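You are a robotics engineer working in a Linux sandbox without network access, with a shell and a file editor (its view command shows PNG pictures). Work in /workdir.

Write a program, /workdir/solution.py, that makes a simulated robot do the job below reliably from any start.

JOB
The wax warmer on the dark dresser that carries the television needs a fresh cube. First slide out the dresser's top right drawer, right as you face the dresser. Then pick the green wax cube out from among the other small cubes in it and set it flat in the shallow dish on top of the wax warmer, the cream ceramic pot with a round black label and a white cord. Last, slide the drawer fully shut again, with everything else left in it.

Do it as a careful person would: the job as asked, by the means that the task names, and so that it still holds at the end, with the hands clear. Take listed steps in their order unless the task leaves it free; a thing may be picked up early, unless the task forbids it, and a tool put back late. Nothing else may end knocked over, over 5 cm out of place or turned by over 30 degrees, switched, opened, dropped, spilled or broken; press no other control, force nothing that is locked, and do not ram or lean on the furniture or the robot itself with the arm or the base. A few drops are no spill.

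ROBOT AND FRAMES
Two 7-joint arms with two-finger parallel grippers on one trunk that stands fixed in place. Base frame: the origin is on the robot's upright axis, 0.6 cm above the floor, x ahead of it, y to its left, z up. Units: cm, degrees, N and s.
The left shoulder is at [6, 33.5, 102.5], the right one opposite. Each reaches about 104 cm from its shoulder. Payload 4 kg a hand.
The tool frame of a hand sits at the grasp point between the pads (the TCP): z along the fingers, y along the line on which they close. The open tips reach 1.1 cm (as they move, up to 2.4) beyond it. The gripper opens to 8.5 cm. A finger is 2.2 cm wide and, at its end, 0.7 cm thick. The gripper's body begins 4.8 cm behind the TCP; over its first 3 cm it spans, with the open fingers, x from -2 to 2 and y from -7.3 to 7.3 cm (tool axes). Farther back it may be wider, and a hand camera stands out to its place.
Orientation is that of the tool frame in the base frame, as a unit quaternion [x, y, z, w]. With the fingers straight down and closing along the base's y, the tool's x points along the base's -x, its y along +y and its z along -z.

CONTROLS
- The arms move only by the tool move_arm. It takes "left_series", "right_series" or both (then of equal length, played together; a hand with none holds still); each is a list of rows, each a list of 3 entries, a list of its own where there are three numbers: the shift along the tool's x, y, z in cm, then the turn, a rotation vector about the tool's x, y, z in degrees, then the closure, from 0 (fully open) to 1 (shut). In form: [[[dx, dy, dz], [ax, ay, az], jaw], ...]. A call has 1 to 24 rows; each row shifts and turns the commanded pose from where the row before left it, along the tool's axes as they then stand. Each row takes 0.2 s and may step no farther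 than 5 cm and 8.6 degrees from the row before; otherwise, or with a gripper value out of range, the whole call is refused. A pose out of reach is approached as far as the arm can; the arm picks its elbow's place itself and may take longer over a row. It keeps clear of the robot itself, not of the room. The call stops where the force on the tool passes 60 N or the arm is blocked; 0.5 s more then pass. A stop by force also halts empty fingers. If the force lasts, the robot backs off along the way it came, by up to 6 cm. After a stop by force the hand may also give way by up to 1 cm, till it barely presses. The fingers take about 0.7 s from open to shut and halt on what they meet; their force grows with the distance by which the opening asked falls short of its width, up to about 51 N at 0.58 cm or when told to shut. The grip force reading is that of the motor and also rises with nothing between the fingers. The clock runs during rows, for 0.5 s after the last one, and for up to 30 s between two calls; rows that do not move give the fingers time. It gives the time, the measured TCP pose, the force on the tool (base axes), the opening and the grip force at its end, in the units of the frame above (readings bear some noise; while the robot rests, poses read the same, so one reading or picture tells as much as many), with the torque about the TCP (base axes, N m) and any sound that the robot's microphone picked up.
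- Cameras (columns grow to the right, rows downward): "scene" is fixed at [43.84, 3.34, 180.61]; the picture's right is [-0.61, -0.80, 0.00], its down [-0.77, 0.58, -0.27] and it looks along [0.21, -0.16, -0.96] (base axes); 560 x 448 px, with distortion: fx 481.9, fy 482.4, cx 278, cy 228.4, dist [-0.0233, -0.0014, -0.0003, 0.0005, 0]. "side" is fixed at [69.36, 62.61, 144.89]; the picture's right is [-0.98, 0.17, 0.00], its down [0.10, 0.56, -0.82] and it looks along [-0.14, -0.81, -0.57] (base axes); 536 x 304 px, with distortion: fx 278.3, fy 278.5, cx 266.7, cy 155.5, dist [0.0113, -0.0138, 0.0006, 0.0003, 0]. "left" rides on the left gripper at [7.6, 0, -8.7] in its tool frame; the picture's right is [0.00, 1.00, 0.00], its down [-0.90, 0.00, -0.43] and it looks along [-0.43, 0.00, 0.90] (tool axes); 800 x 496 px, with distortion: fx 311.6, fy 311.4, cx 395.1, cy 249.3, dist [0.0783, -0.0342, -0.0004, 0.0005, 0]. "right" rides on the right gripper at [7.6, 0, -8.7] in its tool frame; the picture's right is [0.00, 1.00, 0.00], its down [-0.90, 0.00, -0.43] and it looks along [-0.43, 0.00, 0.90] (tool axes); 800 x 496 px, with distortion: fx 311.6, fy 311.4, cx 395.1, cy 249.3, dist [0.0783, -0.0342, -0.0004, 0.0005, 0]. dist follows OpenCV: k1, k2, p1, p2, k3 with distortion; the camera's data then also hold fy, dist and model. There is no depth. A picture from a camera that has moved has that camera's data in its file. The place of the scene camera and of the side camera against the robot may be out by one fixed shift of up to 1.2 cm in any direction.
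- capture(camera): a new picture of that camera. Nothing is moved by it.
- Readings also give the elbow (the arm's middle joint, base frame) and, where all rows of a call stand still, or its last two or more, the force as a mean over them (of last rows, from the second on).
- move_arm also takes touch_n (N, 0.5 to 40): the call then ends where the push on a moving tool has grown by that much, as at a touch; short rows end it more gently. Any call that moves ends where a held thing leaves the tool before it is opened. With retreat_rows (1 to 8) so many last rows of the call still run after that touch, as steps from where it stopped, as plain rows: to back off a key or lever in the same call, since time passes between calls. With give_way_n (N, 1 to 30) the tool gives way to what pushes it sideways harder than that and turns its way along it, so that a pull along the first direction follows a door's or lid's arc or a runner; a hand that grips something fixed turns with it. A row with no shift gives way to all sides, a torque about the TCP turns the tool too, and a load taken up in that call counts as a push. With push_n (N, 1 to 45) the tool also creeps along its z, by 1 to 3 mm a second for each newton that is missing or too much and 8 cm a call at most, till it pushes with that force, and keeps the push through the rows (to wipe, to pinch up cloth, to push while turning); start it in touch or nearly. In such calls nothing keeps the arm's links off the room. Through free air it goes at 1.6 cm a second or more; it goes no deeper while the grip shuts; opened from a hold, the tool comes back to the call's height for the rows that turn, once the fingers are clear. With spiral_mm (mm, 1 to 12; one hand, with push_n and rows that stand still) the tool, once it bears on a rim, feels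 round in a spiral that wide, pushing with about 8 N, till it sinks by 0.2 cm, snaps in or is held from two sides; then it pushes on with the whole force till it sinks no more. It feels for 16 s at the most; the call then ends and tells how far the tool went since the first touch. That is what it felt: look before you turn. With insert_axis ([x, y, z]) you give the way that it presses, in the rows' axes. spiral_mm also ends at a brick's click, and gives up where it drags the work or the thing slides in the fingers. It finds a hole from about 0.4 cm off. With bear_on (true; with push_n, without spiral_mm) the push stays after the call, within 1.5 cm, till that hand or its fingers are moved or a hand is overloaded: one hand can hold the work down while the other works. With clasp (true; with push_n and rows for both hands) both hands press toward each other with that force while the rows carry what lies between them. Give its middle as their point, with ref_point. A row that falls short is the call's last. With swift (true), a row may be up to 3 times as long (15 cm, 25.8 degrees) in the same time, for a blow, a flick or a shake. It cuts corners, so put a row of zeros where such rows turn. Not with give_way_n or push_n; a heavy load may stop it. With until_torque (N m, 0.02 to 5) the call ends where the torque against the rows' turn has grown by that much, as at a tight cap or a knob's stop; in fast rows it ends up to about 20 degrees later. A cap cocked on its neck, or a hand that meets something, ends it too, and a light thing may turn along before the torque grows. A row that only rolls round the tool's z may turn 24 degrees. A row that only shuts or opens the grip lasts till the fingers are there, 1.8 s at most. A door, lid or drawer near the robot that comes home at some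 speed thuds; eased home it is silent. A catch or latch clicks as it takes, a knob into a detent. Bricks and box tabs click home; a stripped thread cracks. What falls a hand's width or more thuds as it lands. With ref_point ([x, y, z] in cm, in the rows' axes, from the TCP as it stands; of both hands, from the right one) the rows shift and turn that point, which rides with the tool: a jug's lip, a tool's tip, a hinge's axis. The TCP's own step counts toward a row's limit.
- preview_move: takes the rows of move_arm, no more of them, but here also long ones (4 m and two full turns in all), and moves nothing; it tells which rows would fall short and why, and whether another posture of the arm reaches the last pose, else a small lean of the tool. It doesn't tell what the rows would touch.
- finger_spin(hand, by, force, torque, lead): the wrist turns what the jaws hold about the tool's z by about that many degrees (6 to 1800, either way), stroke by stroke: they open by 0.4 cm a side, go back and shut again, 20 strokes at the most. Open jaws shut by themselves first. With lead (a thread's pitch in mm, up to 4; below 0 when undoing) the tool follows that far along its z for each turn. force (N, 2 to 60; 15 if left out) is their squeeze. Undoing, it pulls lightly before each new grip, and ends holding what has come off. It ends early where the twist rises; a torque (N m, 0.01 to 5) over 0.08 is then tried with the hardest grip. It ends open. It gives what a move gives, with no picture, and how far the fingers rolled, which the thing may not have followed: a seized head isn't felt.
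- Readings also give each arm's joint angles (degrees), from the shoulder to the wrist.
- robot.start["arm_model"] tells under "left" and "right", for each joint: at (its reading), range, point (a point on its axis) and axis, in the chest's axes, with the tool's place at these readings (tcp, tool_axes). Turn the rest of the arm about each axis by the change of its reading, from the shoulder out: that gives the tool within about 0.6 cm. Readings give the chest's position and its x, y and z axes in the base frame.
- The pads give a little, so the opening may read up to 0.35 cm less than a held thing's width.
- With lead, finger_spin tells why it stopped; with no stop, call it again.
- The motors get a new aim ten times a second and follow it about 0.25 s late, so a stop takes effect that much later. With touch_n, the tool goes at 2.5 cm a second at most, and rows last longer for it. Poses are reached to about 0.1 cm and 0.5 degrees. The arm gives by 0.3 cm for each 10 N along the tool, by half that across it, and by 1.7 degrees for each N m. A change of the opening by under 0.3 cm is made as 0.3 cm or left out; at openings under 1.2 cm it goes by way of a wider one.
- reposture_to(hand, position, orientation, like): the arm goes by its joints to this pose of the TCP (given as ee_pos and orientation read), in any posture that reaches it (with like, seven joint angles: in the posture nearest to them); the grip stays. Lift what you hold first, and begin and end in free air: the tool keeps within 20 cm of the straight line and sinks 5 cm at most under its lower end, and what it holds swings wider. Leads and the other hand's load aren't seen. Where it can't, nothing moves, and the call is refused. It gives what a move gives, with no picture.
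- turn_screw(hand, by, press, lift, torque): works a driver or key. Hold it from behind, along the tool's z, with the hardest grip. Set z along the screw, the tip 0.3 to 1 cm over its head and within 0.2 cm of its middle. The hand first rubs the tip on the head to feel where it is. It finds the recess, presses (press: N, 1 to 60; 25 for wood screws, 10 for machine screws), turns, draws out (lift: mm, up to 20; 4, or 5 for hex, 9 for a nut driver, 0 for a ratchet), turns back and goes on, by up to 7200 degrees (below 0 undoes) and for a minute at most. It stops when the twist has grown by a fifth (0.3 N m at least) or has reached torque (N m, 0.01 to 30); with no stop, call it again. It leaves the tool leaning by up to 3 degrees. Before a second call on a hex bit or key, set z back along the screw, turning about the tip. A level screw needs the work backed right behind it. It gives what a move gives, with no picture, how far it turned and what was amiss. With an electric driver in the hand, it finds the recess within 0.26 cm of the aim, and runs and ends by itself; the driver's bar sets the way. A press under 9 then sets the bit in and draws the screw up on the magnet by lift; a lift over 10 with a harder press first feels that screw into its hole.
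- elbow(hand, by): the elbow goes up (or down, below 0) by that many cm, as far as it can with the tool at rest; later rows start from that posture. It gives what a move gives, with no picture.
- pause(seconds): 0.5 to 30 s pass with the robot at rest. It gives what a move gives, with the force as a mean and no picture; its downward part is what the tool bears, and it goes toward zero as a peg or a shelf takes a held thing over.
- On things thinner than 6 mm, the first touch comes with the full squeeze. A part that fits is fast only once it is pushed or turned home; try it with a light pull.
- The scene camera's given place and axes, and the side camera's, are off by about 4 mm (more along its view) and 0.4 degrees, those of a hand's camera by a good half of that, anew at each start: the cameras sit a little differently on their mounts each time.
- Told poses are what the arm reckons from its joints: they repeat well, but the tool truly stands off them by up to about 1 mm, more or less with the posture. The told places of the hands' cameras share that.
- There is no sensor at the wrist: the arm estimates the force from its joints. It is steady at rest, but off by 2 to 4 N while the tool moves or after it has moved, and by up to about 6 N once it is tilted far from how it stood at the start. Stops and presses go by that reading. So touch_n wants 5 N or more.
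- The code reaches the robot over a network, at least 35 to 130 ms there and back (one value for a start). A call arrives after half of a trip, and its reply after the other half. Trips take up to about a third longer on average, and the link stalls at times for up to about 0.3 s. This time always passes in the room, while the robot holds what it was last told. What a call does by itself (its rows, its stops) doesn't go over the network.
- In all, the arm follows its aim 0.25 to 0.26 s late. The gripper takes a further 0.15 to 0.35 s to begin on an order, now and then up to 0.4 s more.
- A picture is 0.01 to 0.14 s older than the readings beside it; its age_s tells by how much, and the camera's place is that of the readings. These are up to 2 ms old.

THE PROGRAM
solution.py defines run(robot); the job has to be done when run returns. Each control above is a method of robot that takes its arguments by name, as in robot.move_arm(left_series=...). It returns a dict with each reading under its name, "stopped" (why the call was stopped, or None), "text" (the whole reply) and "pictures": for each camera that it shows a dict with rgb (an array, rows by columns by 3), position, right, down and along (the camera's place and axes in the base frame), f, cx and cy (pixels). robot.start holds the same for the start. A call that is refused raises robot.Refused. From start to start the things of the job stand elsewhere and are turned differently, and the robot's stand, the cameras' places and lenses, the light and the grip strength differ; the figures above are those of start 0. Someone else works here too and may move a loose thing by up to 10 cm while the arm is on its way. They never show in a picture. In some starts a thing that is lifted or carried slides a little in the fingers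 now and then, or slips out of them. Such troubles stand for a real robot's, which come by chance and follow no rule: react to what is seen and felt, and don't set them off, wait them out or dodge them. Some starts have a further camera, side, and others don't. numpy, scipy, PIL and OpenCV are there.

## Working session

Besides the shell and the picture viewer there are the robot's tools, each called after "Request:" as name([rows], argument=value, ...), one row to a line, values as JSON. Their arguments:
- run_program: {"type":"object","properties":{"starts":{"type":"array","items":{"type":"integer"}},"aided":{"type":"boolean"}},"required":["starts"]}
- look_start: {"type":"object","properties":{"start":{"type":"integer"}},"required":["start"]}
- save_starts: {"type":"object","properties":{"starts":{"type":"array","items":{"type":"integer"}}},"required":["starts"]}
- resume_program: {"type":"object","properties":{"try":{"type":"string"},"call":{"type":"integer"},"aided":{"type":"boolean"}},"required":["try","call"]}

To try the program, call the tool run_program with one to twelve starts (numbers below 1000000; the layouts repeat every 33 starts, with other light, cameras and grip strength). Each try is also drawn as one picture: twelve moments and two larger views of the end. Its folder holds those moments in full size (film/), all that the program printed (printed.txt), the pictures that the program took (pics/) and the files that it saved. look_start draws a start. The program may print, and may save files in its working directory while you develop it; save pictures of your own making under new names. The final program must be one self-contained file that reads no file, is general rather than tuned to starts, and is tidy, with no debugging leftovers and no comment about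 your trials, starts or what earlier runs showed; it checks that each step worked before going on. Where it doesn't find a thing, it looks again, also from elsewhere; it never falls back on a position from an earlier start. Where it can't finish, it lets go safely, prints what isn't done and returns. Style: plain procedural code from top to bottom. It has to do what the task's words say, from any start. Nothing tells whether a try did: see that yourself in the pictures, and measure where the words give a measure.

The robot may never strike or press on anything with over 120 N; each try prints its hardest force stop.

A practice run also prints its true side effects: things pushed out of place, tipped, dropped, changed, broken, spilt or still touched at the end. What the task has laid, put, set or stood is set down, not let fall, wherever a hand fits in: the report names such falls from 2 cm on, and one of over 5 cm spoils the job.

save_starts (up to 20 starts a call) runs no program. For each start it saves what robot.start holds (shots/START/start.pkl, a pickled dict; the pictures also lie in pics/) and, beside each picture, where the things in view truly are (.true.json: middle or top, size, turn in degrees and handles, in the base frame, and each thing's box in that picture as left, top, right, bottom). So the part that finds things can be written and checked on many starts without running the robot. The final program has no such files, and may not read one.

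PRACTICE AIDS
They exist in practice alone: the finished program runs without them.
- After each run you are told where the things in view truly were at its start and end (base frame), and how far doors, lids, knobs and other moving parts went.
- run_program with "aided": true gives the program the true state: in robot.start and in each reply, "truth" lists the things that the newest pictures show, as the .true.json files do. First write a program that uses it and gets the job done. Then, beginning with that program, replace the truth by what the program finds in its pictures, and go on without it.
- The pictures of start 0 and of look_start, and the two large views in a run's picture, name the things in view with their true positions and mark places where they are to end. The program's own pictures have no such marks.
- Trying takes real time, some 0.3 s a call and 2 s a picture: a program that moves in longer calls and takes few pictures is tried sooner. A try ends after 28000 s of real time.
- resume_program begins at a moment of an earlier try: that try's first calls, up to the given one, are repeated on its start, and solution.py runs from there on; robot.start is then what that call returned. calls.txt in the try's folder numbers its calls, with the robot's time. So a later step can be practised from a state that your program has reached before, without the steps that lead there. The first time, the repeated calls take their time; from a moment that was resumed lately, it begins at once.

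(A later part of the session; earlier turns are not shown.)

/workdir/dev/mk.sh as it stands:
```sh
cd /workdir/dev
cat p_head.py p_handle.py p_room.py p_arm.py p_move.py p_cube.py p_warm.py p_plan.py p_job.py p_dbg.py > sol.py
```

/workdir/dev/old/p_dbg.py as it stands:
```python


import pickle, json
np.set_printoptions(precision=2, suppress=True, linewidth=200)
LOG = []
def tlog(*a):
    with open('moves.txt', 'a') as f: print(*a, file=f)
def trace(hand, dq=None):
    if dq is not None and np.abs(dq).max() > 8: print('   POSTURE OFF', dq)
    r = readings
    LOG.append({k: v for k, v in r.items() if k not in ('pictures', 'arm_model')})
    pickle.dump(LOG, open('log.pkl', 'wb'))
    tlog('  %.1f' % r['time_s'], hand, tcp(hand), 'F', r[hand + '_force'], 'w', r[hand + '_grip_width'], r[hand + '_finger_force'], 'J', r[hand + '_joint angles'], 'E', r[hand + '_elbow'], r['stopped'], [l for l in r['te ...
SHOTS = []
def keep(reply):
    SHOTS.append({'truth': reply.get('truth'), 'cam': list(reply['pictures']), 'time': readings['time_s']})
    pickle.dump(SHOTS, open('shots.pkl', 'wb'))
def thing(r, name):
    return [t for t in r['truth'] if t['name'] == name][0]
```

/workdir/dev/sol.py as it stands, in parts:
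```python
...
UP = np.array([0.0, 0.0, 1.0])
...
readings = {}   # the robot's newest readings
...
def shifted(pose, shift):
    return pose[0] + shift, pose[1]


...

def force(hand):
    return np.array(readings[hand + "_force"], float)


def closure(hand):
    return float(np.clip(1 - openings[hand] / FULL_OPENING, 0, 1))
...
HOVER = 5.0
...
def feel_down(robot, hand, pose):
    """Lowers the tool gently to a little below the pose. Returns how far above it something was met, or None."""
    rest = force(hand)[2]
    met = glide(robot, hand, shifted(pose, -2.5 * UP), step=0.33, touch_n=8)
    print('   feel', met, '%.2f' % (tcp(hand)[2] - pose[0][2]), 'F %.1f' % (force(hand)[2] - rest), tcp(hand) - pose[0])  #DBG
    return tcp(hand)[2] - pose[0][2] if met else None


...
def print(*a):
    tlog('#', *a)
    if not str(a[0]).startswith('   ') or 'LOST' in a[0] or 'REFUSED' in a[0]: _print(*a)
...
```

```bash
cd /workdir/dev; cat p_plan.py p_warm.py p_room.py p_dbg.py rep.sh
```

```text
# ---------------------------------------------------------------- planning the cube's way

LEANS = range(-40, 41, 5)
PAD_PLAY = 0.75     # between each pad and the cube while the fingers are lowered round it
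HOVER = 5.0


def grip_pose(foot, height, yaw, lean):
    """The tool pose for a cube that high on that foot point: the camera on the side of yaw, leaning about the closing line."""
    axes = aim(-UP, heading(yaw)) @ turn("y", lean)
    tip = foot + UP * max(height - 1.3, 0.35 + FINGER_HALF_WIDTH * abs(np.sin(np.radians(lean))))
    return tip - FINGER_REACH * axes[:, 2], axes


def tightness(room, poses, opening, floor):
    """Cost of the tightest place on straight lines through the poses; floor is a level that the finger ends may touch."""
    gap, fingers = np.inf, finger_points(opening)
    for start, end in zip(poses, poses[1:]):
        for position, axes in poses_between(start, end, 5.0, 25.0):
            points = position + HAND_POINTS @ axes.T
            gap = min(gap, room_gap(room, points), box_gap(BODY, points) - 2,
                      room_gap(room, position + fingers @ axes.T, above=floor + 1.2) + 1)
            if gap < 0.7:
                return np.inf
    return max(0.0, 3 - gap) ** 2


def crowding(room, maps, pose, opening):
    """Cost of the hand's low parts coming down on the other things in the drawer."""
    points = pose[0] + np.vstack([finger_points(opening), HAND_POINTS]) @ pose[1].T
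    heights = in_drawer_axes(room, points)[:, 2] - FLOOR_HEIGHT
    gaps = [sample(distances, map_cells(room, points[heights < top]), outside=5.0).min(initial=5.0)
            for distances, top in zip(maps, (2.5, 5.2))]
    return 7 * max(0.0, 0.9 - min(gaps)) ** 1.5


def grip_choices(cube):
    """(Cost, turn against the cube's faces, lean, shift along its faces, whether it can be laid flat so), cheapest first."""
    choices = []
    for angle, lean, shift in product(range(0, 360, 15), LEANS, (0.0, 0.6, -0.6)):
        askew = abs(wrap(angle, 90))
        # An upright cube can only be turned flat when the pads hold its narrow sides.
        turns_flat = cube["upright"] and abs(wrap(angle - 90, 180)) < 20
        cost = (6 + askew / 15 if askew else 0) + (lean / 30) ** 2 + 2 * abs(shift) + 16 * (cube["upright"] and not turns_flat)
        if not (shift and (askew or cube["upright"])):
            choices.append((cost, angle, lean, shift, turns_flat))
    return sorted(choices)


def grip_way(room, cube, maps, angle, lean, shift):
    """(Cost, opening, poses from the grip up into free air) for one way to take the cube."""
    yaw = cube["yaw"] + angle
    foot = cube["centre"] - UP * cube["size"][2] / 2 + shift * heading(yaw)
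    opening = np.abs(heading(angle + 90.0)) @ (cube["size"] - 2 * BEVEL) + 2 * BEVEL + 2 * PAD_PLAY
    pose = grip_pose(foot, cube["size"][2], yaw, lean)
    low = [pose, shifted(pose, HOVER * UP)]
    cost = tightness(room, low, opening, foot[2])
    if cost == np.inf:
        return cost, opening, low
    in_drawer = in_drawer_axes(room, foot)[2] < TOP_HEIGHT - 8
    exits = [shifted(pose, (25 if in_drawer else 12) * UP + out * room["axes"][1]) for out in (0, 5, -4, 10, 15)]
    costs = [tightness(room, [low[1], way_out], opening, foot[2]) / 2 + 0.05 * i for i, way_out in enumerate(exits)]
    cost += min(costs) + (crowding(room, maps, pose, opening) if in_drawer else 0)
    return cost, opening, low + [exits[np.argmin(costs)]]


def dish_landings(room, hand, warmer, lean):
    """(Cost, yaw, poses from before the warmer down into its dish) for each turn of the hand that can do that."""
    found = []
    for yaw, left in product(range(0, 360, 20), (7, 0)):
        pose = grip_pose(warmer[:3], 0.0, yaw, lean)
        way = [shifted(pose, np.array([-left, 16, HOVER + 1]) @ room["axes"]), shifted(pose, HOVER * UP), pose]
        cost = posture(room, hand, way)[0] + (0 if left else 0.7)
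        cost += tightness(room, way[::-1], 4.0, warmer[2]) if cost < np.inf else 0
        if cost < np.inf:
            found.append((cost, yaw, way))
    return found


def free_place(room, cube, maps):
    """The cube as it would lie flat on the roomiest part of the drawer's floor on the warmer's side."""
    size = np.sort(cube["size"])[::-1]
    places = np.array([spot(room, right, out, FLOOR_HEIGHT + size[2] / 2) for right in range(6, 25) for out in range(8, 17)])
    centre = places[sample(maps[0], map_cells(room, places)).argmax()]
    return {"centre": centre, "yaw": bearing(room["axes"][0]), "size": size, "upright": False}


def floor_landings(room, hand, place, maps, lean):
    """The same for a free place on the drawer's floor."""
    found = []
    for angle in range(0, 360, 30):
        cost, _, way = grip_way(room, dict(place, yaw=place["yaw"] + angle), maps, 0, lean, 0.0)
        cost += posture(room, hand, way)[0] if cost < np.inf else 0
        if cost < np.inf:
            found.append((cost, place["yaw"] + angle, way[::-1]))
    return found


def turning_way(room, start, end, yaws, leans):
    """Poses that lead from one pose to another over the drawer, rising early and turning evenly."""
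    tip, end_tip = (position + FINGER_REACH * axes[:, 2] for position, axes in (start, end))
    way = []
    for share in (0.25, 0.5, 0.75):
        axes = grip_pose(tip, 0.0, *(a + share * (b - a) for a, b in (yaws, leans)))[1]
        point = tip + (end_tip - tip) * [share, share, share ** 0.7]
        point += room["axes"][1] * np.clip(11 - in_drawer_axes(room, point)[1], 0, 5)
        way.append((point - FINGER_REACH * axes[:, 2], axes))
    return way


def plan_carry(room, hand, cube, maps, warmer, failed_grips, place=None):
    """That hand's cheapest way to carry the cube to the dish, or else to a given place; infinitely dear if there is none."""
    ends, best = {}, {"cost": np.inf}
    for cost, angle, lean, shift, turns_flat in grip_choices(cube):
        if cost >= best["cost"]:
            break
        room_cost, opening, way = grip_way(room, cube, maps, angle, lean, shift)
        cost += room_cost + 6 * sum(np.linalg.norm(way[0][0] - position) < 1.5 and np.trace(way[0][1].T @ axes) > 2.9
                                    for position, axes in failed_grips)
        reach = posture(room, hand, way)[0] if cost < best["cost"] else np.inf
        if cost + reach >= best["cost"]:
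            continue
        yaw, options = cube["yaw"] + angle, []
        for end_lean in [other for other in LEANS if abs(other - lean) >= 60] if turns_flat else [lean]:
            if end_lean not in ends:
                ends[end_lean] = (floor_landings(room, hand, place, maps, end_lean) if place
                                  else dish_landings(room, hand, warmer, end_lean))
            tilt = 90 - abs(end_lean - lean) if turns_flat else 0
            options += [(end_cost + tilt / 10 + abs(change) / 120, change, end_lean, landing)
                        for end_cost, end_yaw, landing in ends[end_lean]
                        for change in wrap(end_yaw - yaw) + np.array([0, -360, 360]) if abs(change) < 230]
        if cube["upright"] and not turns_flat:      # then it is at least set down facing another way
            options = [option for option in options if abs(wrap(option[1], 180)) > 55]
        for end_cost, change, end_lean, landing in sorted(options, key=lambda option: option[0])[:10]:
            if cost + reach + end_cost >= best["cost"]:
                break
            carry = turning_way(room, way[-1], landing[0], (yaw, yaw + change), (lean, end_lean)) + landing
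            whole, joints = posture(room, hand, way[-1:] + way + carry)
            total = cost + end_cost + whole
            total += tightness(room, way[-1:] + carry[:-2], 4.0, -np.inf) if total < best["cost"] else 0
            if total < best["cost"]:
                best = {"cost": total, "hand": hand, "joints": joints, "opening": opening,
                        "way": way, "carry": carry, "to_dish": place is None}
                best.update(yaw=yaw, lean=lean, dbg=(angle, shift, room_cost, reach, whole, end_cost, change, end_lean))  #DBG
    return best


# ---------------------------------------------------------------- the wax warmer

# Its shape in its own (right, out, up) axes, from the middle of the dish's floor.
DISH_OVER_TOP, DISH_HALF = 12.1, 4.8
LABEL_MIDDLE, LABEL_RADIUS = np.array([0.0, 5.3, -6.5]), 3.75
LABEL_SPOKES = heading(np.arange(0, 360, 15.0))[:, [0, 2, 1]]
DISH_POINTS = np.array([(x, y, 1.0) for x in np.linspace(-4.4, 4.4, 7) for y in np.linspace(-4.4, 4.4, 7)])
RIM_POINTS = np.array([turn("z", side) @ [1.0, along, 1.8] for side in (0, 90, 180, 270) for along in np.linspace(-0.85, 0.85, 8)])
WARMER = np.array([[(-7, 6), (-6, 6), (-12, -1)], [(6, 11), (-1.5, 1.5), (-12, -1)],                    # pot and handle
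                   [(-5.7, 5.7), (4.8, 5.7), (-1, 1.8)], [(-5.7, 5.7), (-5.7, -4.8), (-1, 1.8)],        # the dish's rim
                   [(4.8, 5.7), (-5.7, 5.7), (-1, 1.8)], [(-5.7, -4.8), (-5.7, 5.7), (-1, 1.8)]])


def warmer_pixels(pic, poses, points):
    """Where points of the warmer show, for rows of (the dish's x, y, z, the label's heading)."""
    return project(pic, poses[:, None, :3] + points @ facing(poses[:, 3]))[0]


def contrast(bright, dark, full):
    return np.nan_to_num(np.clip((bright - dark) / (bright + dark + 20) / full, 0, 1))


def label_match(pic, level, poses, slack):
    """From 0 to 1: a dark disc with cream all round it, under a bright dish."""
    cream, label, dish = (sample(level, warmer_pixels(pic, poses, points), outside=np.nan)
                          for points in (LABEL_MIDDLE + (LABEL_RADIUS + slack) * LABEL_SPOKES,
                                         LABEL_MIDDLE + (LABEL_RADIUS - slack) * LABEL_SPOKES, DISH_POINTS[::4]))
    return contrast(cream, label, 0.3).mean(1) * contrast(dish, label.mean(1, keepdims=True), 0.2).mean(1)


def find_warmer(room, pics):
    """Pose of the warmer anywhere on this half of the dresser, if two of the pictures show its label; else None."""
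    views = [(pic, grey(pic)) for pic in pics]
    places = np.array([spot(room, right, out, TOP_HEIGHT + DISH_OVER_TOP)
                       for right in np.arange(-30, 42, 0.8) for out in np.arange(-30, -3, 0.8)])
    grid = np.vstack([np.c_[places, np.full(len(places), bearing(room["axes"][1]) + yaw)] for yaw in range(-45, 46, 15)])
    pose = grid[sum(label_match(*view, grid, 0.8) for view in views).argmax()]
    for slack, spread in ((0.7, 1.0), (0.3, 0.4)):
        pose, _ = climb(lambda p: sum(label_match(*view, p, slack) for view in views), pose, spread * np.array([1, 1, 1, 8]))
    if sum(label_match(*view, pose[None], 0.6)[0] > 0.65 for view in views) < 2:
        return None
    label = pose[:3] + LABEL_MIDDLE @ facing(pose[3])
    return pose + np.r_[to_level(pics, label, places[0, 2] + LABEL_MIDDLE[2], 2.5), 0.0]


def dish_shows(pic, warmer):
    """Whether the dish's cream floor and rim fit the place where it was seen about as well as any place around."""
    level = np.where(pic["hidden"] + green_mask(pic, 9) > 0, np.nan, grey(pic))
    shifts = np.array([(x, y, 0, 0) for x in np.arange(-11, 11.1, 0.5) for y in np.arange(-11, 11.1, 0.5)])
    rim, beside, floor = (sample(level, warmer_pixels(pic, warmer + shifts, points), outside=np.nan)
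                          for points in (RIM_POINTS * [5.2, 5.2, 1], RIM_POINTS * [6.6, 6.6, 1], DISH_POINTS))
    dark_share = (floor < 0.5 * np.nanpercentile(level, 97)).sum(1) / (np.isfinite(floor).sum(1) + 1)
    scores = contrast(rim, beside, 0.15).mean(1) - dark_share
    print('   dish %.2f %.2f' % (scores[np.linalg.norm(shifts, axis=1) < 1.1].max(), scores.max()))  #DBG
    return scores[np.linalg.norm(shifts, axis=1) < 1.1].max() > max(0.2, 0.68 * scores.max())


def lies_in_dish(cube, warmer):
    right, out, up = facing(warmer[3]) @ (cube["centre"] - warmer[:3])
    return not cube["upright"] and max(abs(right), abs(out)) < DISH_HALF - 1.2 and -1.0 < up - cube["size"][2] / 2 < 2.0


# ---------------------------------------------------------------- the room about the dresser

FLOOR_HEIGHT, TOP_HEIGHT = -7.4, 22.0   # of the drawer's floor and the dresser's top, over the handle
DRESSER = np.array([[(-115, 39), (-60, 1), (11, 23)],       # its moulding and top
                    [(-115, 39), (-60, -0.5), (-2.5, 11)],  # the back of the open drawer, where tall things stand
                    [(-115, 39), (-60, -3), (-70, -8)],
                    [(-115, 10), (-60, -4), (23, 29)],      # the television's feet
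                    [(-115, 44), (-60, -18), (23, 36)],     # what stands at the back
                    [(-115, 24), (-60, -18), (23, 130)],    # the television
                    [(44, 120), (-60, -12), (-70, 50)],     # the wall's side, right of the dresser
                    [(-200, 25), (68, 200), (-70, 18)]])    # the far side of the aisle
UNSEEN_TOP = np.array([[(-115, 44), (-60, -3), (23, 37)]])


def build_room(front):
    """Drawer axes about the shut handle, and keep-out boxes, for a fitted pose of the top right handle."""
    axes = facing(front[3])
    origin = front[:3] - front[4] * axes[1]
    room = {"origin": origin, "axes": axes, "solids": {"dresser": (origin, axes, DRESSER), "warmer": (origin, axes, UNSEEN_TOP)}}
    set_drawer(room, front[4])
    return room


def set_drawer(room, out):
    room["out"] = out
    room["solids"]["drawer"] = room["origin"], room["axes"], np.array(
        [[(-37, 37), (out - 5, out - 3), (-12, 12.5)], [(-7, 7), (out - 3, out + 1), (-1, 5.5)],    # front and handle
         [(33.3, 35), (-3, out - 3), (-12, 9.5)], [(-35, -33.3), (-3, out - 3), (-12, 9.5)],            # sides
         [(-35, 35), (-3, out - 3), (-12, FLOOR_HEIGHT)]])


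def spot(room, right, out, up):
    return room["origin"] + np.array([right, out, up], float) @ room["axes"]


def in_drawer_axes(room, points):
    return (points - room["origin"]) @ room["axes"].T


import pickle, json
np.set_printoptions(precision=2, suppress=True, linewidth=200, legacy='1.21')
LOG = []; SHOTS = []; TRUE = {}
_print = print
def tlog(*a):
    with open('moves.txt', 'a') as f: _print(*a, file=f)
def print(*a):
    tlog('#', *a)
    if not str(a[0]).startswith('   ') or 'LOST' in a[0] or 'REFUSED' in a[0]: _print(*a)
def trace(hand, dq=None):
    if dq is not None and np.abs(dq).max() > 16: print('POSTURE OFF', dq)
    r = readings
    LOG.append({k: v for k, v in r.items() if k not in ('pictures', 'arm_model')})
    pickle.dump(LOG, open('log.pkl', 'wb'))
    tlog('  %.1f' % r['time_s'], hand, tcp(hand), 'F', r[hand + '_force'], 'w', r[hand + '_grip_width'], r[hand + '_finger_force'], 'J', r[hand + '_joint angles'], r['stopped'], [l for l in r['text'].split('\n') if 'reach' in l or 'sound' in l or 'heard' in l])
def learn(truth):
    names = {t['name'] for t in truth or []}
    for n in names: TRUE[n] = [t for t in truth if t['name'] == n]
def debug_start(robot):
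    learn(robot.start.get('truth'))
def keep(reply, hand):
    SHOTS.append({'truth': reply.get('truth'), 'cam': [hand], 'time': readings['time_s'], 'tool': (tcp(hand), tool_axes(hand), readings[hand + '_grip_width'])})
    learn(reply.get('truth'))
    tlog('   picture', len(SHOTS) - 1)
    pickle.dump(SHOTS, open('shots.pkl', 'wb'))
def true_out():
    return TRUE['top right dresser drawer'][0]['now'] if TRUE else ''
def report_front(room):
    pickle.dump(room, open('room.pkl', 'wb'))
    if TRUE:
        d = TRUE['top right dresser drawer'][0]
        print('   FRONT', room['axes'] @ (spot(room, 0, room['out'], 0) - d['handles'][0]), '%.2f' % (room['out'] - d['now']))
def report_warmer(room, w):
    print('   WARMER', in_drawer_axes(room, w[:3]), room['axes'] @ (w[:3] - TRUE['wax warmer dish'][0]['top']) if 'wax warmer dish' in TRUE else '')
def true_cube(p):
    return min(TRUE['wax cube'], key=lambda t: np.linalg.norm(p - t['centre']))
def report_cube(room, cube, w):
    e = ''
    if 'wax cube' in TRUE:
        t = true_cube(cube['centre']); e = 'err %s %.0f tilt %s' % (room['axes'] @ (cube['centre'] - t['centre']), wrap(cube['yaw'] - t['yaw'], 90), t['tilt'])
    print('CUBE', in_drawer_axes(room, cube['centre']), '%.0f' % wrap(cube['yaw'] - bearing(room['axes'][0]), 90), 'upright' * cube['upright'], e, facing(w[3]) @ (cube['centre'] - w[:3]) if cube['centre'][2] > w[2] - 3 else '')
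def report_grip(hand, pose):
    if 'wax cube' in TRUE:
        t = true_cube(tcp(hand)); A = tool_axes(hand); tip = tcp(hand) + 2.3 * A[:, 2]
        print('   GRIP across %.2f along %.2f low corner over floor %.2f yaw %.1f' % ((t['centre'] - tip) @ A[:, 1], (t['centre'] - tip) @ np.cross(A[:, 1], UP), tip[2] - 1.1 * abs(A[2, 0]) - t['foot_top_z'][0], wrap(bearing(A[:, 1]) - t['yaw'], 90)))
cd /workdir/runs; for r in $1_*; do echo -n "$r: "; grep '^#  ' $r/moves.txt | grep -v 'POSTURE\|fit 2\|dish\|HOLD\|FRONT\|OUT felt\|slid to' | sed 's/stopped in row.*the tool got/STOP/; s/^#  *//; s/ F [-0-9.]* \[.*//; s/WARMER \[[^]]*\]/W/; s/array//; s/SHUT \([A-Za-z]*\) .* \([-0-9.]*\) *\]/SHUT \1 \2/; s/\(\.[0-9][0-9]\)[0-9]*/\1/g; s/low corner over floor/low/; s/  */ /g' | cut -c1-70 | tr '\n' '|'; echo; done
```

```bash
cd /workdir/dev; cat p_arm.py p_cube.py p_handle.py
```

```text
# ---------------------------------------------------------------- arm postures

UPPER_ARM, FOREARM, HAND = 42.1, 31.4, 31.0
JOINT_LIMITS = np.array([175.0, 126.0, 175.0, 145.0, 175.0, 117.0, 175.0])
JOINT_SIGNS = {"left": np.array([-1, 1, 1, 1, 1, 1, 1]), "right": np.array([1, 1, -1, 1, -1, 1, -1])}
SHOULDERS = {"left": np.array([6.0, 33.3, 102.5]), "right": np.array([6.0, -33.3, 102.5])}


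def turn(axes, angles):
    return Rotation.from_euler(axes, angles, degrees=True).as_matrix()


def aim(fingers, camera_side):
    """Tool axes (as columns) with the fingers along one direction and the camera towards another."""
    z = unit(fingers)
    y = unit(np.cross(z, camera_side))
    return np.column_stack([np.cross(y, z), y, z])


def shifted(pose, shift):
    return pose[0] + shift, pose[1]


def poses_between(start, end, step, turn_step):
    """Poses at even steps from one pose to another, both included. A pose is (position, axes)."""
    spin = Rotation.from_matrix(start[1].T @ end[1]).as_rotvec()
    count = int(max(np.linalg.norm(end[0] - start[0]) / step, np.degrees(np.linalg.norm(spin)) / turn_step)) + 1
    shares = np.linspace(0, 1, count + 1)[:, None]
    return list(zip(start[0] + shares * (end[0] - start[0]), start[1] @ Rotation.from_rotvec(shares * spin).as_matrix()))


def zyz(matrix, sign):
    """Angles of three joints that cross in a point, with the middle one of the given sign."""
    return np.degrees([np.arctan2(sign * matrix[1, 2], sign * matrix[0, 2]),
                       sign * np.arccos(np.clip(matrix[2, 2], -1, 1)),
                       np.arctan2(sign * matrix[2, 1], -sign * matrix[2, 0])])


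def joints_for(hand, position, axes, swivel, wrist_sign):
    """Joint angles for a tool pose, the elbow swung that far from straight up; None when out of reach."""
    span = position - HAND * axes[:, 2] - SHOULDERS[hand]
    length = np.linalg.norm(span)
    if not 26.0 < length < UPPER_ARM + FOREARM - 1.0:
        return None
    along = (length ** 2 + UPPER_ARM ** 2 - FOREARM ** 2) / (2 * length)
    elbow = aim(span, UP) @ turn("z", swivel) @ [np.sqrt(UPPER_ARM ** 2 - along ** 2), 0, along]
    upper = aim(elbow, span)
    bend = np.degrees(np.arccos(unit(elbow) @ unit(span - elbow)))
    wrist = (upper @ turn("y", bend)).T @ axes @ turn("z", 180)
    return np.r_[zyz(upper, 1), bend, zyz(wrist, wrist_sign)] * JOINT_SIGNS[hand]


def arm_at(hand, joints):
    """Elbow, tool position and tool axes at those joint angles."""
    q = np.asarray(joints) * JOINT_SIGNS[hand]
    upper = turn("ZYZ", q[:3])
    fore = upper @ turn("y", q[3])
    axes = fore @ turn("ZYZ", q[4:] + [0, 0, 180])
    elbow = SHOULDERS[hand] + UPPER_ARM * upper[:, 2]
    return elbow, elbow + FOREARM * fore[:, 2] + HAND * axes[:, 2], axes


def strain(joints):
    """Grows as joints near their ends or the arm nears a posture in which they would have to spin."""
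    spare = np.r_[JOINT_LIMITS - np.abs(joints), joints[3], abs(joints[1]) + 10, abs(joints[5]) + 5]
    return np.inf if spare.min() < 4 else (np.maximum(0, 32 - spare) ** 2).sum() / 400


def box_surface(x, y, z):
    grid = np.stack(np.meshgrid(*[np.linspace(a, b, 2 + int((b - a) / 2)) for a, b in (x, y, z)]), -1).reshape(-1, 3)
    return grid[((grid == grid.min(0)) | (grid == grid.max(0))).any(1)]


# The part-shut hand in tool axes, without its finger tips: finger links, knuckles, plug, camera, wrist module, body.
HAND_POINTS = np.vstack([box_surface((-1.9, 1.9), (-4.0, 4.0), (-4.0, -2.0)),
                         box_surface((-1.4, 1.4), (-6.9, 6.9), (-9.0, -4.5)),
                         box_surface((-6.3, -3.0), (-2.2, 2.2), (-12.0, -7.5)),
                         box_surface((6.4, 10.0), (-1.5, 1.5), (-11.5, -7.7)),
                         box_surface((3.0, 7.3), (-5.0, 5.0), (-17.0, -14.0))]
                        + [heading(np.arange(0, 360, 30.0)) * (3.9 if z > -14 else 4.7) + z * UP
                           for z in np.arange(-9.0, -30.0, -2.0)])
FINGER_REACH, FINGER_HALF_WIDTH = 2.3, 1.1
LINK_RADIUS = 5.5
# The robot's cross bar, arm columns and mast in the base frame.
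BODY = np.array([[(-12, 18), (-46, 46), (66, 76)], [(0, 12), (27, 40), (76, 108)],
                 [(0, 12), (-40, -27), (76, 108)], [(-9, 8), (-8, 8), (0, 190)]], float)


def finger_points(opening):
    """The ends of both fingers in tool axes, at that opening."""
    finger = box_surface((-FINGER_HALF_WIDTH, FINGER_HALF_WIDTH), (opening / 2, opening / 2 + 0.8), (-1.7, FINGER_REACH))
    return np.vstack([finger, finger * [1, -1, 1]])


def box_gap(boxes, points):
    """The least distance between the points and the boxes; below 0 if one is inside."""
    beyond = np.maximum(boxes[:, :, 0] - points[:, None], points[:, None] - boxes[:, :, 1])
    return (np.linalg.norm(np.maximum(beyond, 0), axis=2) + np.minimum(beyond.max(2), 0)).min()


def room_gap(room, points, above=-np.inf):
    """The points' clearance from the room's keep-out boxes, leaving out those that end below a height."""
    gaps = [np.inf]
    for origin, axes, boxes in room["solids"].values():
        boxes = boxes[origin[2] + boxes[:, 2, 1] > above]
        if len(boxes):
            gaps.append(box_gap(boxes, (points - origin) @ axes.T))
    return min(gaps)


def arm_line(hand, joints):
    """Points along the upper arm, the forearm and the hand."""
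    elbow, position, axes = arm_at(hand, joints)
    wrist = position - HAND * axes[:, 2]
    return np.linspace([SHOULDERS[hand], elbow, wrist], [elbow, wrist, position], 8, axis=1)


def links_gap(room, hand, joints):
    """Clearance of the arm's links from the room, and of the whole arm from the other one."""
    line = arm_line(hand, joints)
    other = OTHER_HAND[hand]
    apart = np.linalg.norm(line.reshape(-1, 1, 3) - arm_line(other, readings[other + "_joint angles"]).reshape(-1, 3), axis=2)
    return min(room_gap(room, line[:2].reshape(-1, 3)) - LINK_RADIUS, apart.min() - 3 * LINK_RADIUS)


def posture(room, hand, poses):
    """(Cost, joints at the first pose) of the easiest way to hold the arm through a short run of poses."""
    best = np.inf, None
    for swivel in (0, -15, 15, -30, 30, -50, 50):
        for wrist_sign in (1, -1):
            run = [joints_for(hand, *pose, swivel, wrist_sign) for pose in poses]
            if any(joints is None for joints in run):
                return best
            cost = max(map(strain, run)) + abs(swivel) / 60
            if cost < best[0] and np.abs(np.diff(run, axis=0)).max(initial=0) < 100:
                gap = min(links_gap(room, hand, joints) for joints in run)
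                cost += max(0, 5 - gap) ** 2 / 4
                if cost < best[0] and gap > 0.3:
                    best = cost, run[0]
    return best


def swing_gap(room, hand, route):
    """The least clearance while the joints turn evenly from each posture of the route to the next."""
    least, outline = np.inf, np.vstack([HAND_POINTS, finger_points(openings[hand])])
    for start, end in zip(route, route[1:]):
        for joints in np.linspace(start, end, 3 + int(np.abs(end - start).max() / 8)):
            _, position, axes = arm_at(hand, joints)
            points = position + outline @ axes.T
            least = min(least, room_gap(room, points), box_gap(BODY, points) - 1.0, links_gap(room, hand, joints))
    return least


def routes(room, hand, start, end):
    """Yields clear routes of postures from start to end: the direct one, then detours up and away from the dresser."""
    needed = min(4.0, swing_gap(room, hand, [start, start]) - 0.7, swing_gap(room, hand, [end, end]) - 0.7)
    if swing_gap(room, hand, [start, end]) > needed:
        yield [start, end]
    shifts = sorted(((a, b, c) for a in (0, -12, 12) for b in (0, 10, 20) for c in (0, 10, 20, 30)), key=np.linalg.norm)
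    for shift in shifts[1:]:
        for shares in ((0.5,), (0.15,), (0.85,), (0.15, 0.85)):
            route = [start]
            for share in shares:
                between = start + share * (end - start)
                _, position, axes = arm_at(hand, between)
                options = [joints_for(hand, position + shift @ room["axes"], axes, swivel, wrist_sign)
                           for swivel in (0, -20, 20, -40, 40) for wrist_sign in (1, -1)]
                options = [joints for joints in options if joints is not None and strain(joints) < np.inf]
                route += sorted(options, key=lambda joints: np.abs(joints - between).sum())[:1]
            if len(route) > len(shares) and swing_gap(room, hand, route + [end]) > needed:
                yield route + [end]


# ---------------------------------------------------------------- the green cube and what lies around it

CORNERS = np.array([(x, y, z) for x in (-1, 1) for y in (-1, 1) for z in (-1, 1)], float)
BEVEL = 0.3
OUTLINE_WAYS = heading(np.arange(0, 360, 10.0))[:, :2]
MAP_CELL, MAP_CORNER = 0.2, np.array([-32.0, -8.0])


def green_patches(pic):
    """The pixels of each strongly green patch; the model car in its case is too pale to count."""
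    rgb = cv2.GaussianBlur(pic["rgb"].astype(np.float32), (0, 0), 0.7)
    green = (rgb[..., 1] - rgb[..., [0, 2]].max(2)) / (rgb[..., 1] + 10)
    count, labels, stats, _ = cv2.connectedComponentsWithStats((green > 0.19).astype(np.uint8))
    patches = [np.argwhere(labels == i)[:, ::-1] for i in range(1, count) if stats[i, 4] >= 30]
    return [patch for patch in patches if np.median(green[patch[:, 1], patch[:, 0]]) > 0.26]


def green_mask(pic, margin):
    mask = np.zeros(pic["rgb"].shape[:2], np.float32)
    for patch in green_patches(pic):
        mask[patch[:, 1], patch[:, 0]] = 1
    return cv2.dilate(mask, disc(margin))


def patch_at(pic, patches, point, within):
    """The patch of a cube's size that shows nearest to the point and within that many cm of it, or None."""
    pixel, scale = project(pic, point)
    near = [(np.linalg.norm(patch.mean(0) - pixel) / scale, i) for i, patch in enumerate(patches)
            if 1.2 < np.sqrt(len(patch)) / scale < 4.6]
    return patches[min(near)[1]] if near and min(near)[0] < within else None


def spot_cube(room, pics):
    """Rough middle of a cube-sized green thing that two of the pictures show in the drawer or on the dresser."""
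    seen = [(pic, green_patches(pic)) for pic in pics]
    sights = [(pic["position"], rays(pic, patch.mean(0))) for pic, patches in seen for patch in patches]
    best, most = None, 0.0
    for (a, ray_a), (b, ray_b) in combinations(sights, 2):
        if np.linalg.norm(a - b) < 3 or ray_a @ ray_b > 0.995:
            continue
        along = np.linalg.lstsq(np.c_[ray_a, -ray_b], b - a, rcond=None)[0]
        point = (a + along[0] * ray_a + b + along[1] * ray_b) / 2
        right, out, up = in_drawer_axes(room, point)
        hits = [(pic, patch_at(pic, patches, point, 1.2)) for pic, patches in seen]
        areas = [len(patch) / project(pic, point)[1] ** 2 for pic, patch in hits if patch is not None]
        in_drawer = abs(right) < 34 and -15 < out < room["out"] - 4 and FLOOR_HEIGHT - 2 < up < 13
        on_top = -60 < right < 40 and -35 < out < 2 and 18 < up < 40
        if len(areas) >= 2 and sum(areas) > most and (in_drawer or on_top):
            best, most = point, sum(areas)
    return best


def whole_patches(pics, point):
    """(Picture, patch) wherever the cube shows near that point with no finger before it."""
    seen = [(pic, patch_at(pic, green_patches(pic), point, 2.0)) for pic in pics]
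    return [(pic, patch) for pic, patch in seen if patch is not None and sample(pic["hidden"], patch).mean() < 0.02]


def outline_misses(pic, patch, centre, yaw, size):
    """By how many cm a bevelled box's outline stands out beyond the patch, all the way round.

    A shift of the whole outline counts less than a wrong shape, since the camera's place is less sure.
    """
    corners, scale = project(pic, centre + (CORNERS * (size / 2 - BEVEL)) @ turn("z", yaw).T)
    model = (corners @ OUTLINE_WAYS.T).max(0) + BEVEL * scale.mean()
    misses = (model - (patch @ OUTLINE_WAYS.T).max(0) - 1.0) / scale.mean()
    return misses - 0.7 * OUTLINE_WAYS @ (2 * misses @ OUTLINE_WAYS / len(misses))


def fit_cube(room, pics, rough):
    """The cube near that point, lying flat or upright on a narrow face; None unless two pictures show it so."""
    seen = whole_patches(pics, rough)
    if len(seen) < 2:
        return None

    def size(p, upright):
        return p[[4, 5, 4] if upright else [4, 4, 5]]

    def misses(p, upright):
        return np.concatenate([outline_misses(*view, p[:3], p[3], size(p, upright)) for view in seen]
                              + [[0.6 * (p[4] - 2.6), 1.5 * (p[5] - 0.69 * p[4])]])

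    fits = [(least_squares(misses, np.r_[rough, yaw, 2.6, 1.8], args=(upright,), loss="soft_l1", f_scale=0.08,
                           x_scale=[1, 1, 1, 20, 1, 1], max_nfev=25), upright)
            for upright, yaws in ((False, (0, 30, 60)), (True, (0, 45, 90, 135))) for yaw in yaws]
    fit, upright = min(fits, key=lambda f: f[0].cost * (1.2 if f[1] else 1.0))
    print('   fit', len(seen), ['%.3f' % min(f.cost for f, u in fits if u == v) for v in (False, True)], '%.3f' % np.median(np.abs(fit.fun)), fit.x)  #DBG
    if not 2.0 < fit.x[4] < 3.4 or np.median(np.abs(fit.fun)) > 0.2:
        return None
    centre, edges = fit.x[:3], size(fit.x, upright)
    for level in (FLOOR_HEIGHT, TOP_HEIGHT):
        centre = centre + to_level([pic for pic, _ in seen], centre, room["origin"][2] + level + edges[2] / 2, 1.5)
    return {"centre": centre, "yaw": fit.x[3], "size": edges, "upright": upright}


def refit_cube(pic, cube):
    """How far the cube lies from where it was thought to, level, and its further turn; None if it isn't near there."""
    seen = whole_patches([pic], cube["centre"])
    if not seen:
        return None
    fit = least_squares(lambda p: outline_misses(*seen[0], cube["centre"] + [p[0], p[1], 0], cube["yaw"] + p[2], cube["size"]),
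                        np.zeros(3), x_scale=[1, 1, 20])
    return np.r_[fit.x[:2], 0.0], fit.x[2]


def covered_floor(room, pic):
    """Map of the drawer's floor: where this picture shows neither wood, in light or in shade, nor the green cube."""
    right, out = np.meshgrid(np.arange(MAP_CORNER[0], 32, MAP_CELL), np.arange(MAP_CORNER[1], room["out"] - 6, MAP_CELL))
    pixels, _ = project(pic, room["origin"] + np.stack([right, out, np.full_like(out, FLOOR_HEIGHT)], -1) @ room["axes"])
    rgb = cv2.GaussianBlur(pic["rgb"].astype(np.float32), (0, 0), 1.2)
    red, green, blue = (np.log(sample(rgb[..., i], pixels) + 12) for i in range(3))
    tint = np.stack([(red - green) / 0.085, (blue - green) / 0.21], -1)
    visible = sample(pic["hidden"], pixels, outside=1.0) < 0.5
    likely = visible & (out > 2) & (tint[..., 1] < -1)
    if likely.sum() < 2000:
        return np.ones_like(visible)
    light, used = np.stack([np.ones_like(green), green], -1), likely
    for _ in range(4):
        off = tint - light @ np.linalg.lstsq(light[used], tint[used], rcond=None)[0]
        used = likely & (np.linalg.norm(off, axis=2) < np.percentile(np.linalg.norm(off[likely], axis=1), 70))
    # The front wall's shade has a tint of its own.
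    shade = out[:, 0] > room["out"] - 8.6
    off[shade] -= median_filter(off[shade], size=(1, int(9 / MAP_CELL), 1))
    washed_out_orange = (red > np.log(260)) & (off[..., 0] > 0.38)
    odd = visible & ((np.linalg.norm(off, axis=2) > 1) | washed_out_orange) & (sample(green_mask(pic, 9), pixels) < 0.5)
    # Wood shows through the clear cases, so gaps between greyish places are filled.
    greyish = cv2.morphologyEx((odd & (off[..., 0] < 0)).astype(np.uint8), cv2.MORPH_CLOSE, disc(2.6 / MAP_CELL))
    return odd | ~visible | (greyish > 0)


def map_things(room, pics):
    """Maps of the distance (below 0 inside) to any thing on the drawer's floor but the cube, and to the bigger ones."""
    things = np.all([covered_floor(room, pic) for pic in pics], 0).astype(np.uint8)
    things = cv2.morphologyEx(things, cv2.MORPH_OPEN, disc(0.9 / MAP_CELL))
    big = np.zeros_like(things)
    for outline in cv2.findContours(things, cv2.RETR_EXTERNAL, cv2.CHAIN_APPROX_SIMPLE)[0]:
        if cv2.contourArea(cv2.convexHull(outline)) * MAP_CELL ** 2 > 24:
            cv2.fillPoly(big, [outline], 1)
    return [MAP_CELL * (cv2.distanceTransform(1 - m, cv2.DIST_L2, 5) - cv2.distanceTransform(m, cv2.DIST_L2, 5))
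            for m in (things, big)]


def map_cells(room, points):
    return (in_drawer_axes(room, points)[:, :2] - MAP_CORNER) / MAP_CELL


# ---------------------------------------------------------------- the drawer's handle

# A bail handle's centre line and radius (right, out, up, radius) from the middle of its bar; it ends in rosettes.
HALF_BAIL = np.array([[0.7, -0.05, 0.0, 0.62], [2.1, -0.18, 0.08, 0.57], [3.3, -0.25, 0.21, 0.5],
                      [4.2, -0.32, 0.46, 0.43], [4.8, -0.47, 0.88, 0.39], [5.15, -0.69, 1.4, 0.38],
                      [5.3, -1.19, 2.4, 0.35], [5.45, -2.85, 3.8, 1.3]])
BAIL = np.vstack([HALF_BAIL[::-1] * [-1, 1, 1, 1], HALF_BAIL])
# The other drawers' handles from the shut top right one, in drawer axes.
OTHER_HANDLES = np.array([[0, 0, -24.1], [0, 0, -48.9], [-73.8, 0, 0], [-73.8, 0, -24.1], [-73.8, 0, -48.9]])
HANDLE_HEIGHTS = np.arange(56.0, 79.0, 2.0)


def brass(pic, distance):
    """Soft mask of what is thin and much brighter than its surroundings."""
    size = 4.5 * pic["f"] / distance
    level = grey(pic)
    ground = cv2.morphologyEx(level, cv2.MORPH_OPEN, disc(size))
    peak = cv2.dilate(level, disc(size / 3))
    mask = (level > 1.25 * ground + 12) & (level - ground > 0.3 * (peak - ground))
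    return cv2.GaussianBlur(mask.astype(np.float32), (0, 0), 0.8)


def bail_match(pic, mask, bars, yaws, slack):
    """For each handle pose, from 0 to 1: brass along its line and none on either side of it."""
    line, scale = project(pic, bars[..., None, :] + BAIL[:, :3] @ facing(yaws))
    across = unit(np.gradient(line, axis=-2) + 1e-9)[..., ::-1] * [1, -1]
    side = across * ((BAIL[:, 3] + slack) * scale + 1.0)[..., None]
    beside = sample(mask, line + side) + sample(mask, line - side)
    return np.maximum((sample(mask, line) - 0.7 * beside).mean(-1), 0.0)


def front_match(views, poses, slack):
    """Matches per view and handle, for rows of (top right bar's x, y, z, the front's heading, how far it is out)."""
    offsets = np.concatenate([np.zeros((len(poses), 1, 3)), OTHER_HANDLES - poses[:, 4, None, None] * [0, 1, 0]], 1)
    bars = poses[:, None, :3] + offsets @ facing(poses[:, 3])
    return np.array([bail_match(pic, mask, bars, poses[:, 3:4], slack) for pic, mask in views])


def handle_guesses(pic, mask):
    """The best poses of single handles in one picture, tried on every patch of brass."""
    count, labels, stats, centres = cv2.connectedComponentsWithStats((mask > 0.25).astype(np.uint8))
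    guesses = []
    for i in range(1, count):
        if not (60 < stats[i, 4] < 4000 and 18 < stats[i, 2:4].max() < 160) or rays(pic, centres[i])[2] > -0.1:
            continue
        middles = at_height(pic, centres[i], HANDLE_HEIGHTS + 2.0)
        yaws = bearing(pic["position"] - middles[0]) + np.arange(-84.0, 85.0, 8.0)
        bars = middles[:, None] - np.array([0, -1.4, 2.0]) @ facing(yaws)
        scores = bail_match(pic, mask, bars, yaws, 0.7)
        row, column = np.unravel_index(scores.argmax(), scores.shape)
        guesses.append((scores.max(), np.r_[bars[row, column], yaws[column]]))
    return [guess for _, guess in sorted(guesses, key=lambda g: -g[0])[:8]]


def find_front(pics):
    """Rough pose of the top right handle from pictures taken anywhere, or None."""
    views = [(pic, brass(pic, 65.0)) for pic in pics]
    best, most = None, 0.0
    for view in views:
        for guess in handle_guesses(*view):
            guess, score = climb(lambda p: bail_match(*view, p[:, :3], p[:, 3], 0.5), guess, [1, 1, 2, 6], 10)
            if score < 0.55:
                continue
            ray = unit(guess[:3] - view[0]["position"])
            grid = np.array([np.r_[guess[:3] + ray * far, guess[3] + turn, out] for far in np.arange(-6, 6.1, 1.0)
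                             for turn in (-6, -3, 0, 3, 6) for out in np.arange(0, 15, 0.7)])
            guess = grid[front_match([view], grid, 0.7).sum((0, 2)).argmax()]
            guess, score = climb(lambda p: front_match(views, p, 0.5).sum((0, 2)), guess, [0.5, 0.5, 0.7, 2, 0.5])
            handles_seen = (front_match(views, guess[None], 0.5).max(0)[0] > 0.4).sum()
            if score > most and handles_seen >= 2 and HANDLE_HEIGHTS[0] < guess[2] < HANDLE_HEIGHTS[-1]:
                best, most = guess, score
    return best


def fit_front(pics, guess):
    """Exact pose of the top right handle from near pictures, or None if they don't show it there."""
    views = [(pic, brass(pic, np.linalg.norm(guess[:3] - pic["position"]))) for pic in pics]
    weights = np.r_[2.0, np.ones(len(OTHER_HANDLES))]
    pose = guess
    for slack, spread in ((0.8, 1.0), (0.4, 0.4), (0.1, 0.15)):
        pose, _ = climb(lambda p: front_match(views, p, slack).sum(0) @ weights, pose,
                        spread * np.array([1, 1, 1, 2, 1]), crowd=240)
    top_matches = front_match(views, pose[None], 0.4)[:, 0, 0]
    return pose if (top_matches > 0.6).sum() >= min(2, len(pics)) else None
```

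```bash
cd /workdir/dev; mkdir -p old/v5; cp p_*.py old/v5/
python3 - <<'E'
s=open('p_plan.py').read()
s=s.replace('''        way = [shifted(pose, np.array([-left, 16, HOVER + 1]) @ room["axes"]), shifted(pose, HOVER * UP), pose]''',
'''        way = [shifted(pose, np.array([-left, 16, 4.6]) @ room["axes"]), shifted(pose, 4.2 * UP), pose]''')
open('p_plan.py','w').write(s)
E
cat > final.sh <<'E'
cd /workdir/dev
cat p_head.py p_handle.py p_room.py p_arm.py p_move.py p_cube.py p_warm.py p_plan.py p_job.py | grep -v '#DBG' > final.py
python3 -m py_compile final.py && wc -l final.py && awk '{ if (length($0) > 125) print FILENAME": "FNR": "length($0) }' final.py
python3 -m pyflakes final.py 2>/dev/null
E
sh mk.sh; sh final.sh; cp sol.py ../solution.py; grep -n sab ../solution.py | head; python3 - <<'E'
import ast,collections
src=open('/workdir/dev/final.py').read()
t=ast.parse(src)
names=collections.Counter(n.id for n in ast.walk(t) if isinstance(n,ast.Name) and isinstance(n.ctx,ast.Load))
for n in t.body:
    if isinstance(n,ast.FunctionDef):
        if not names[n.name]: print('unused fn',n.name)
        used={m.id for m in ast.walk(n) if isinstance(m,ast.Name) and isinstance(m.ctx,ast.Load)}
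        for a in n.args.args:
            if a.arg not in used: print('unused arg',n.name,a.arg)
        for m in ast.walk(n):
            if isinstance(m,ast.Name) and isinstance(m.ctx,ast.Store) and m.id not in used and m.id!='_': print('unused var',n.name,m.id)
    if isinstance(n,ast.Assign):
        for m in ast.walk(n.targets[0]):
            if isinstance(m,ast.Name) and not names[m.id]: print('unused',m.id)
E
```

```text
1232 final.py
final.py: 217: 129
final.py: 359: 126
final.py: 646: 127
final.py: 699: 131
final.py: 761: 127
final.py: 796: 127
final.py: 982: 127
unused var handle_guesses labels
unused var feel_down rest
```

```bash
cd /workdir/dev
python3 - <<'E'
import re
s=open('p_handle.py').read()
s=s.replace("count, labels, stats, centres = cv2.connectedComponentsWithStats((mask > 0.25)","count, _, stats, centres = cv2.connectedComponentsWithStats((mask > 0.25)")
s=s.replace("""guess[3] + turn, out] for far in np.arange(-6, 6.1, 1.0)
                             for turn in (-6""","""guess[3] + yaw, out] for far in np.arange(-6, 6.1, 1.0)
                             for yaw in (-6""")
open('p_handle.py','w').write(s)
s=open('p_job.py').read()
s=s.replace("    rest = force(hand)[2]\n","    rest = force(hand)[2]  #DBG\n")
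open('p_job.py','w').write(s)
s=open('p_move.py').read()
f='''def force(hand):
    return np.array(readings[hand + "_force"], float)


'''
s=s.replace(f,'')
open('p_move.py','w').write(s)
open('p_dbg.py','a').write(f.rstrip()+'\n')
E
sh mk.sh; sh final.sh; grep -n 'force(' final.py; cp sol.py ../solution.py
```

```text
1227 final.py
final.py: 217: 129
final.py: 359: 126
final.py: 642: 127
final.py: 695: 131
final.py: 757: 127
final.py: 792: 127
final.py: 978: 127
```

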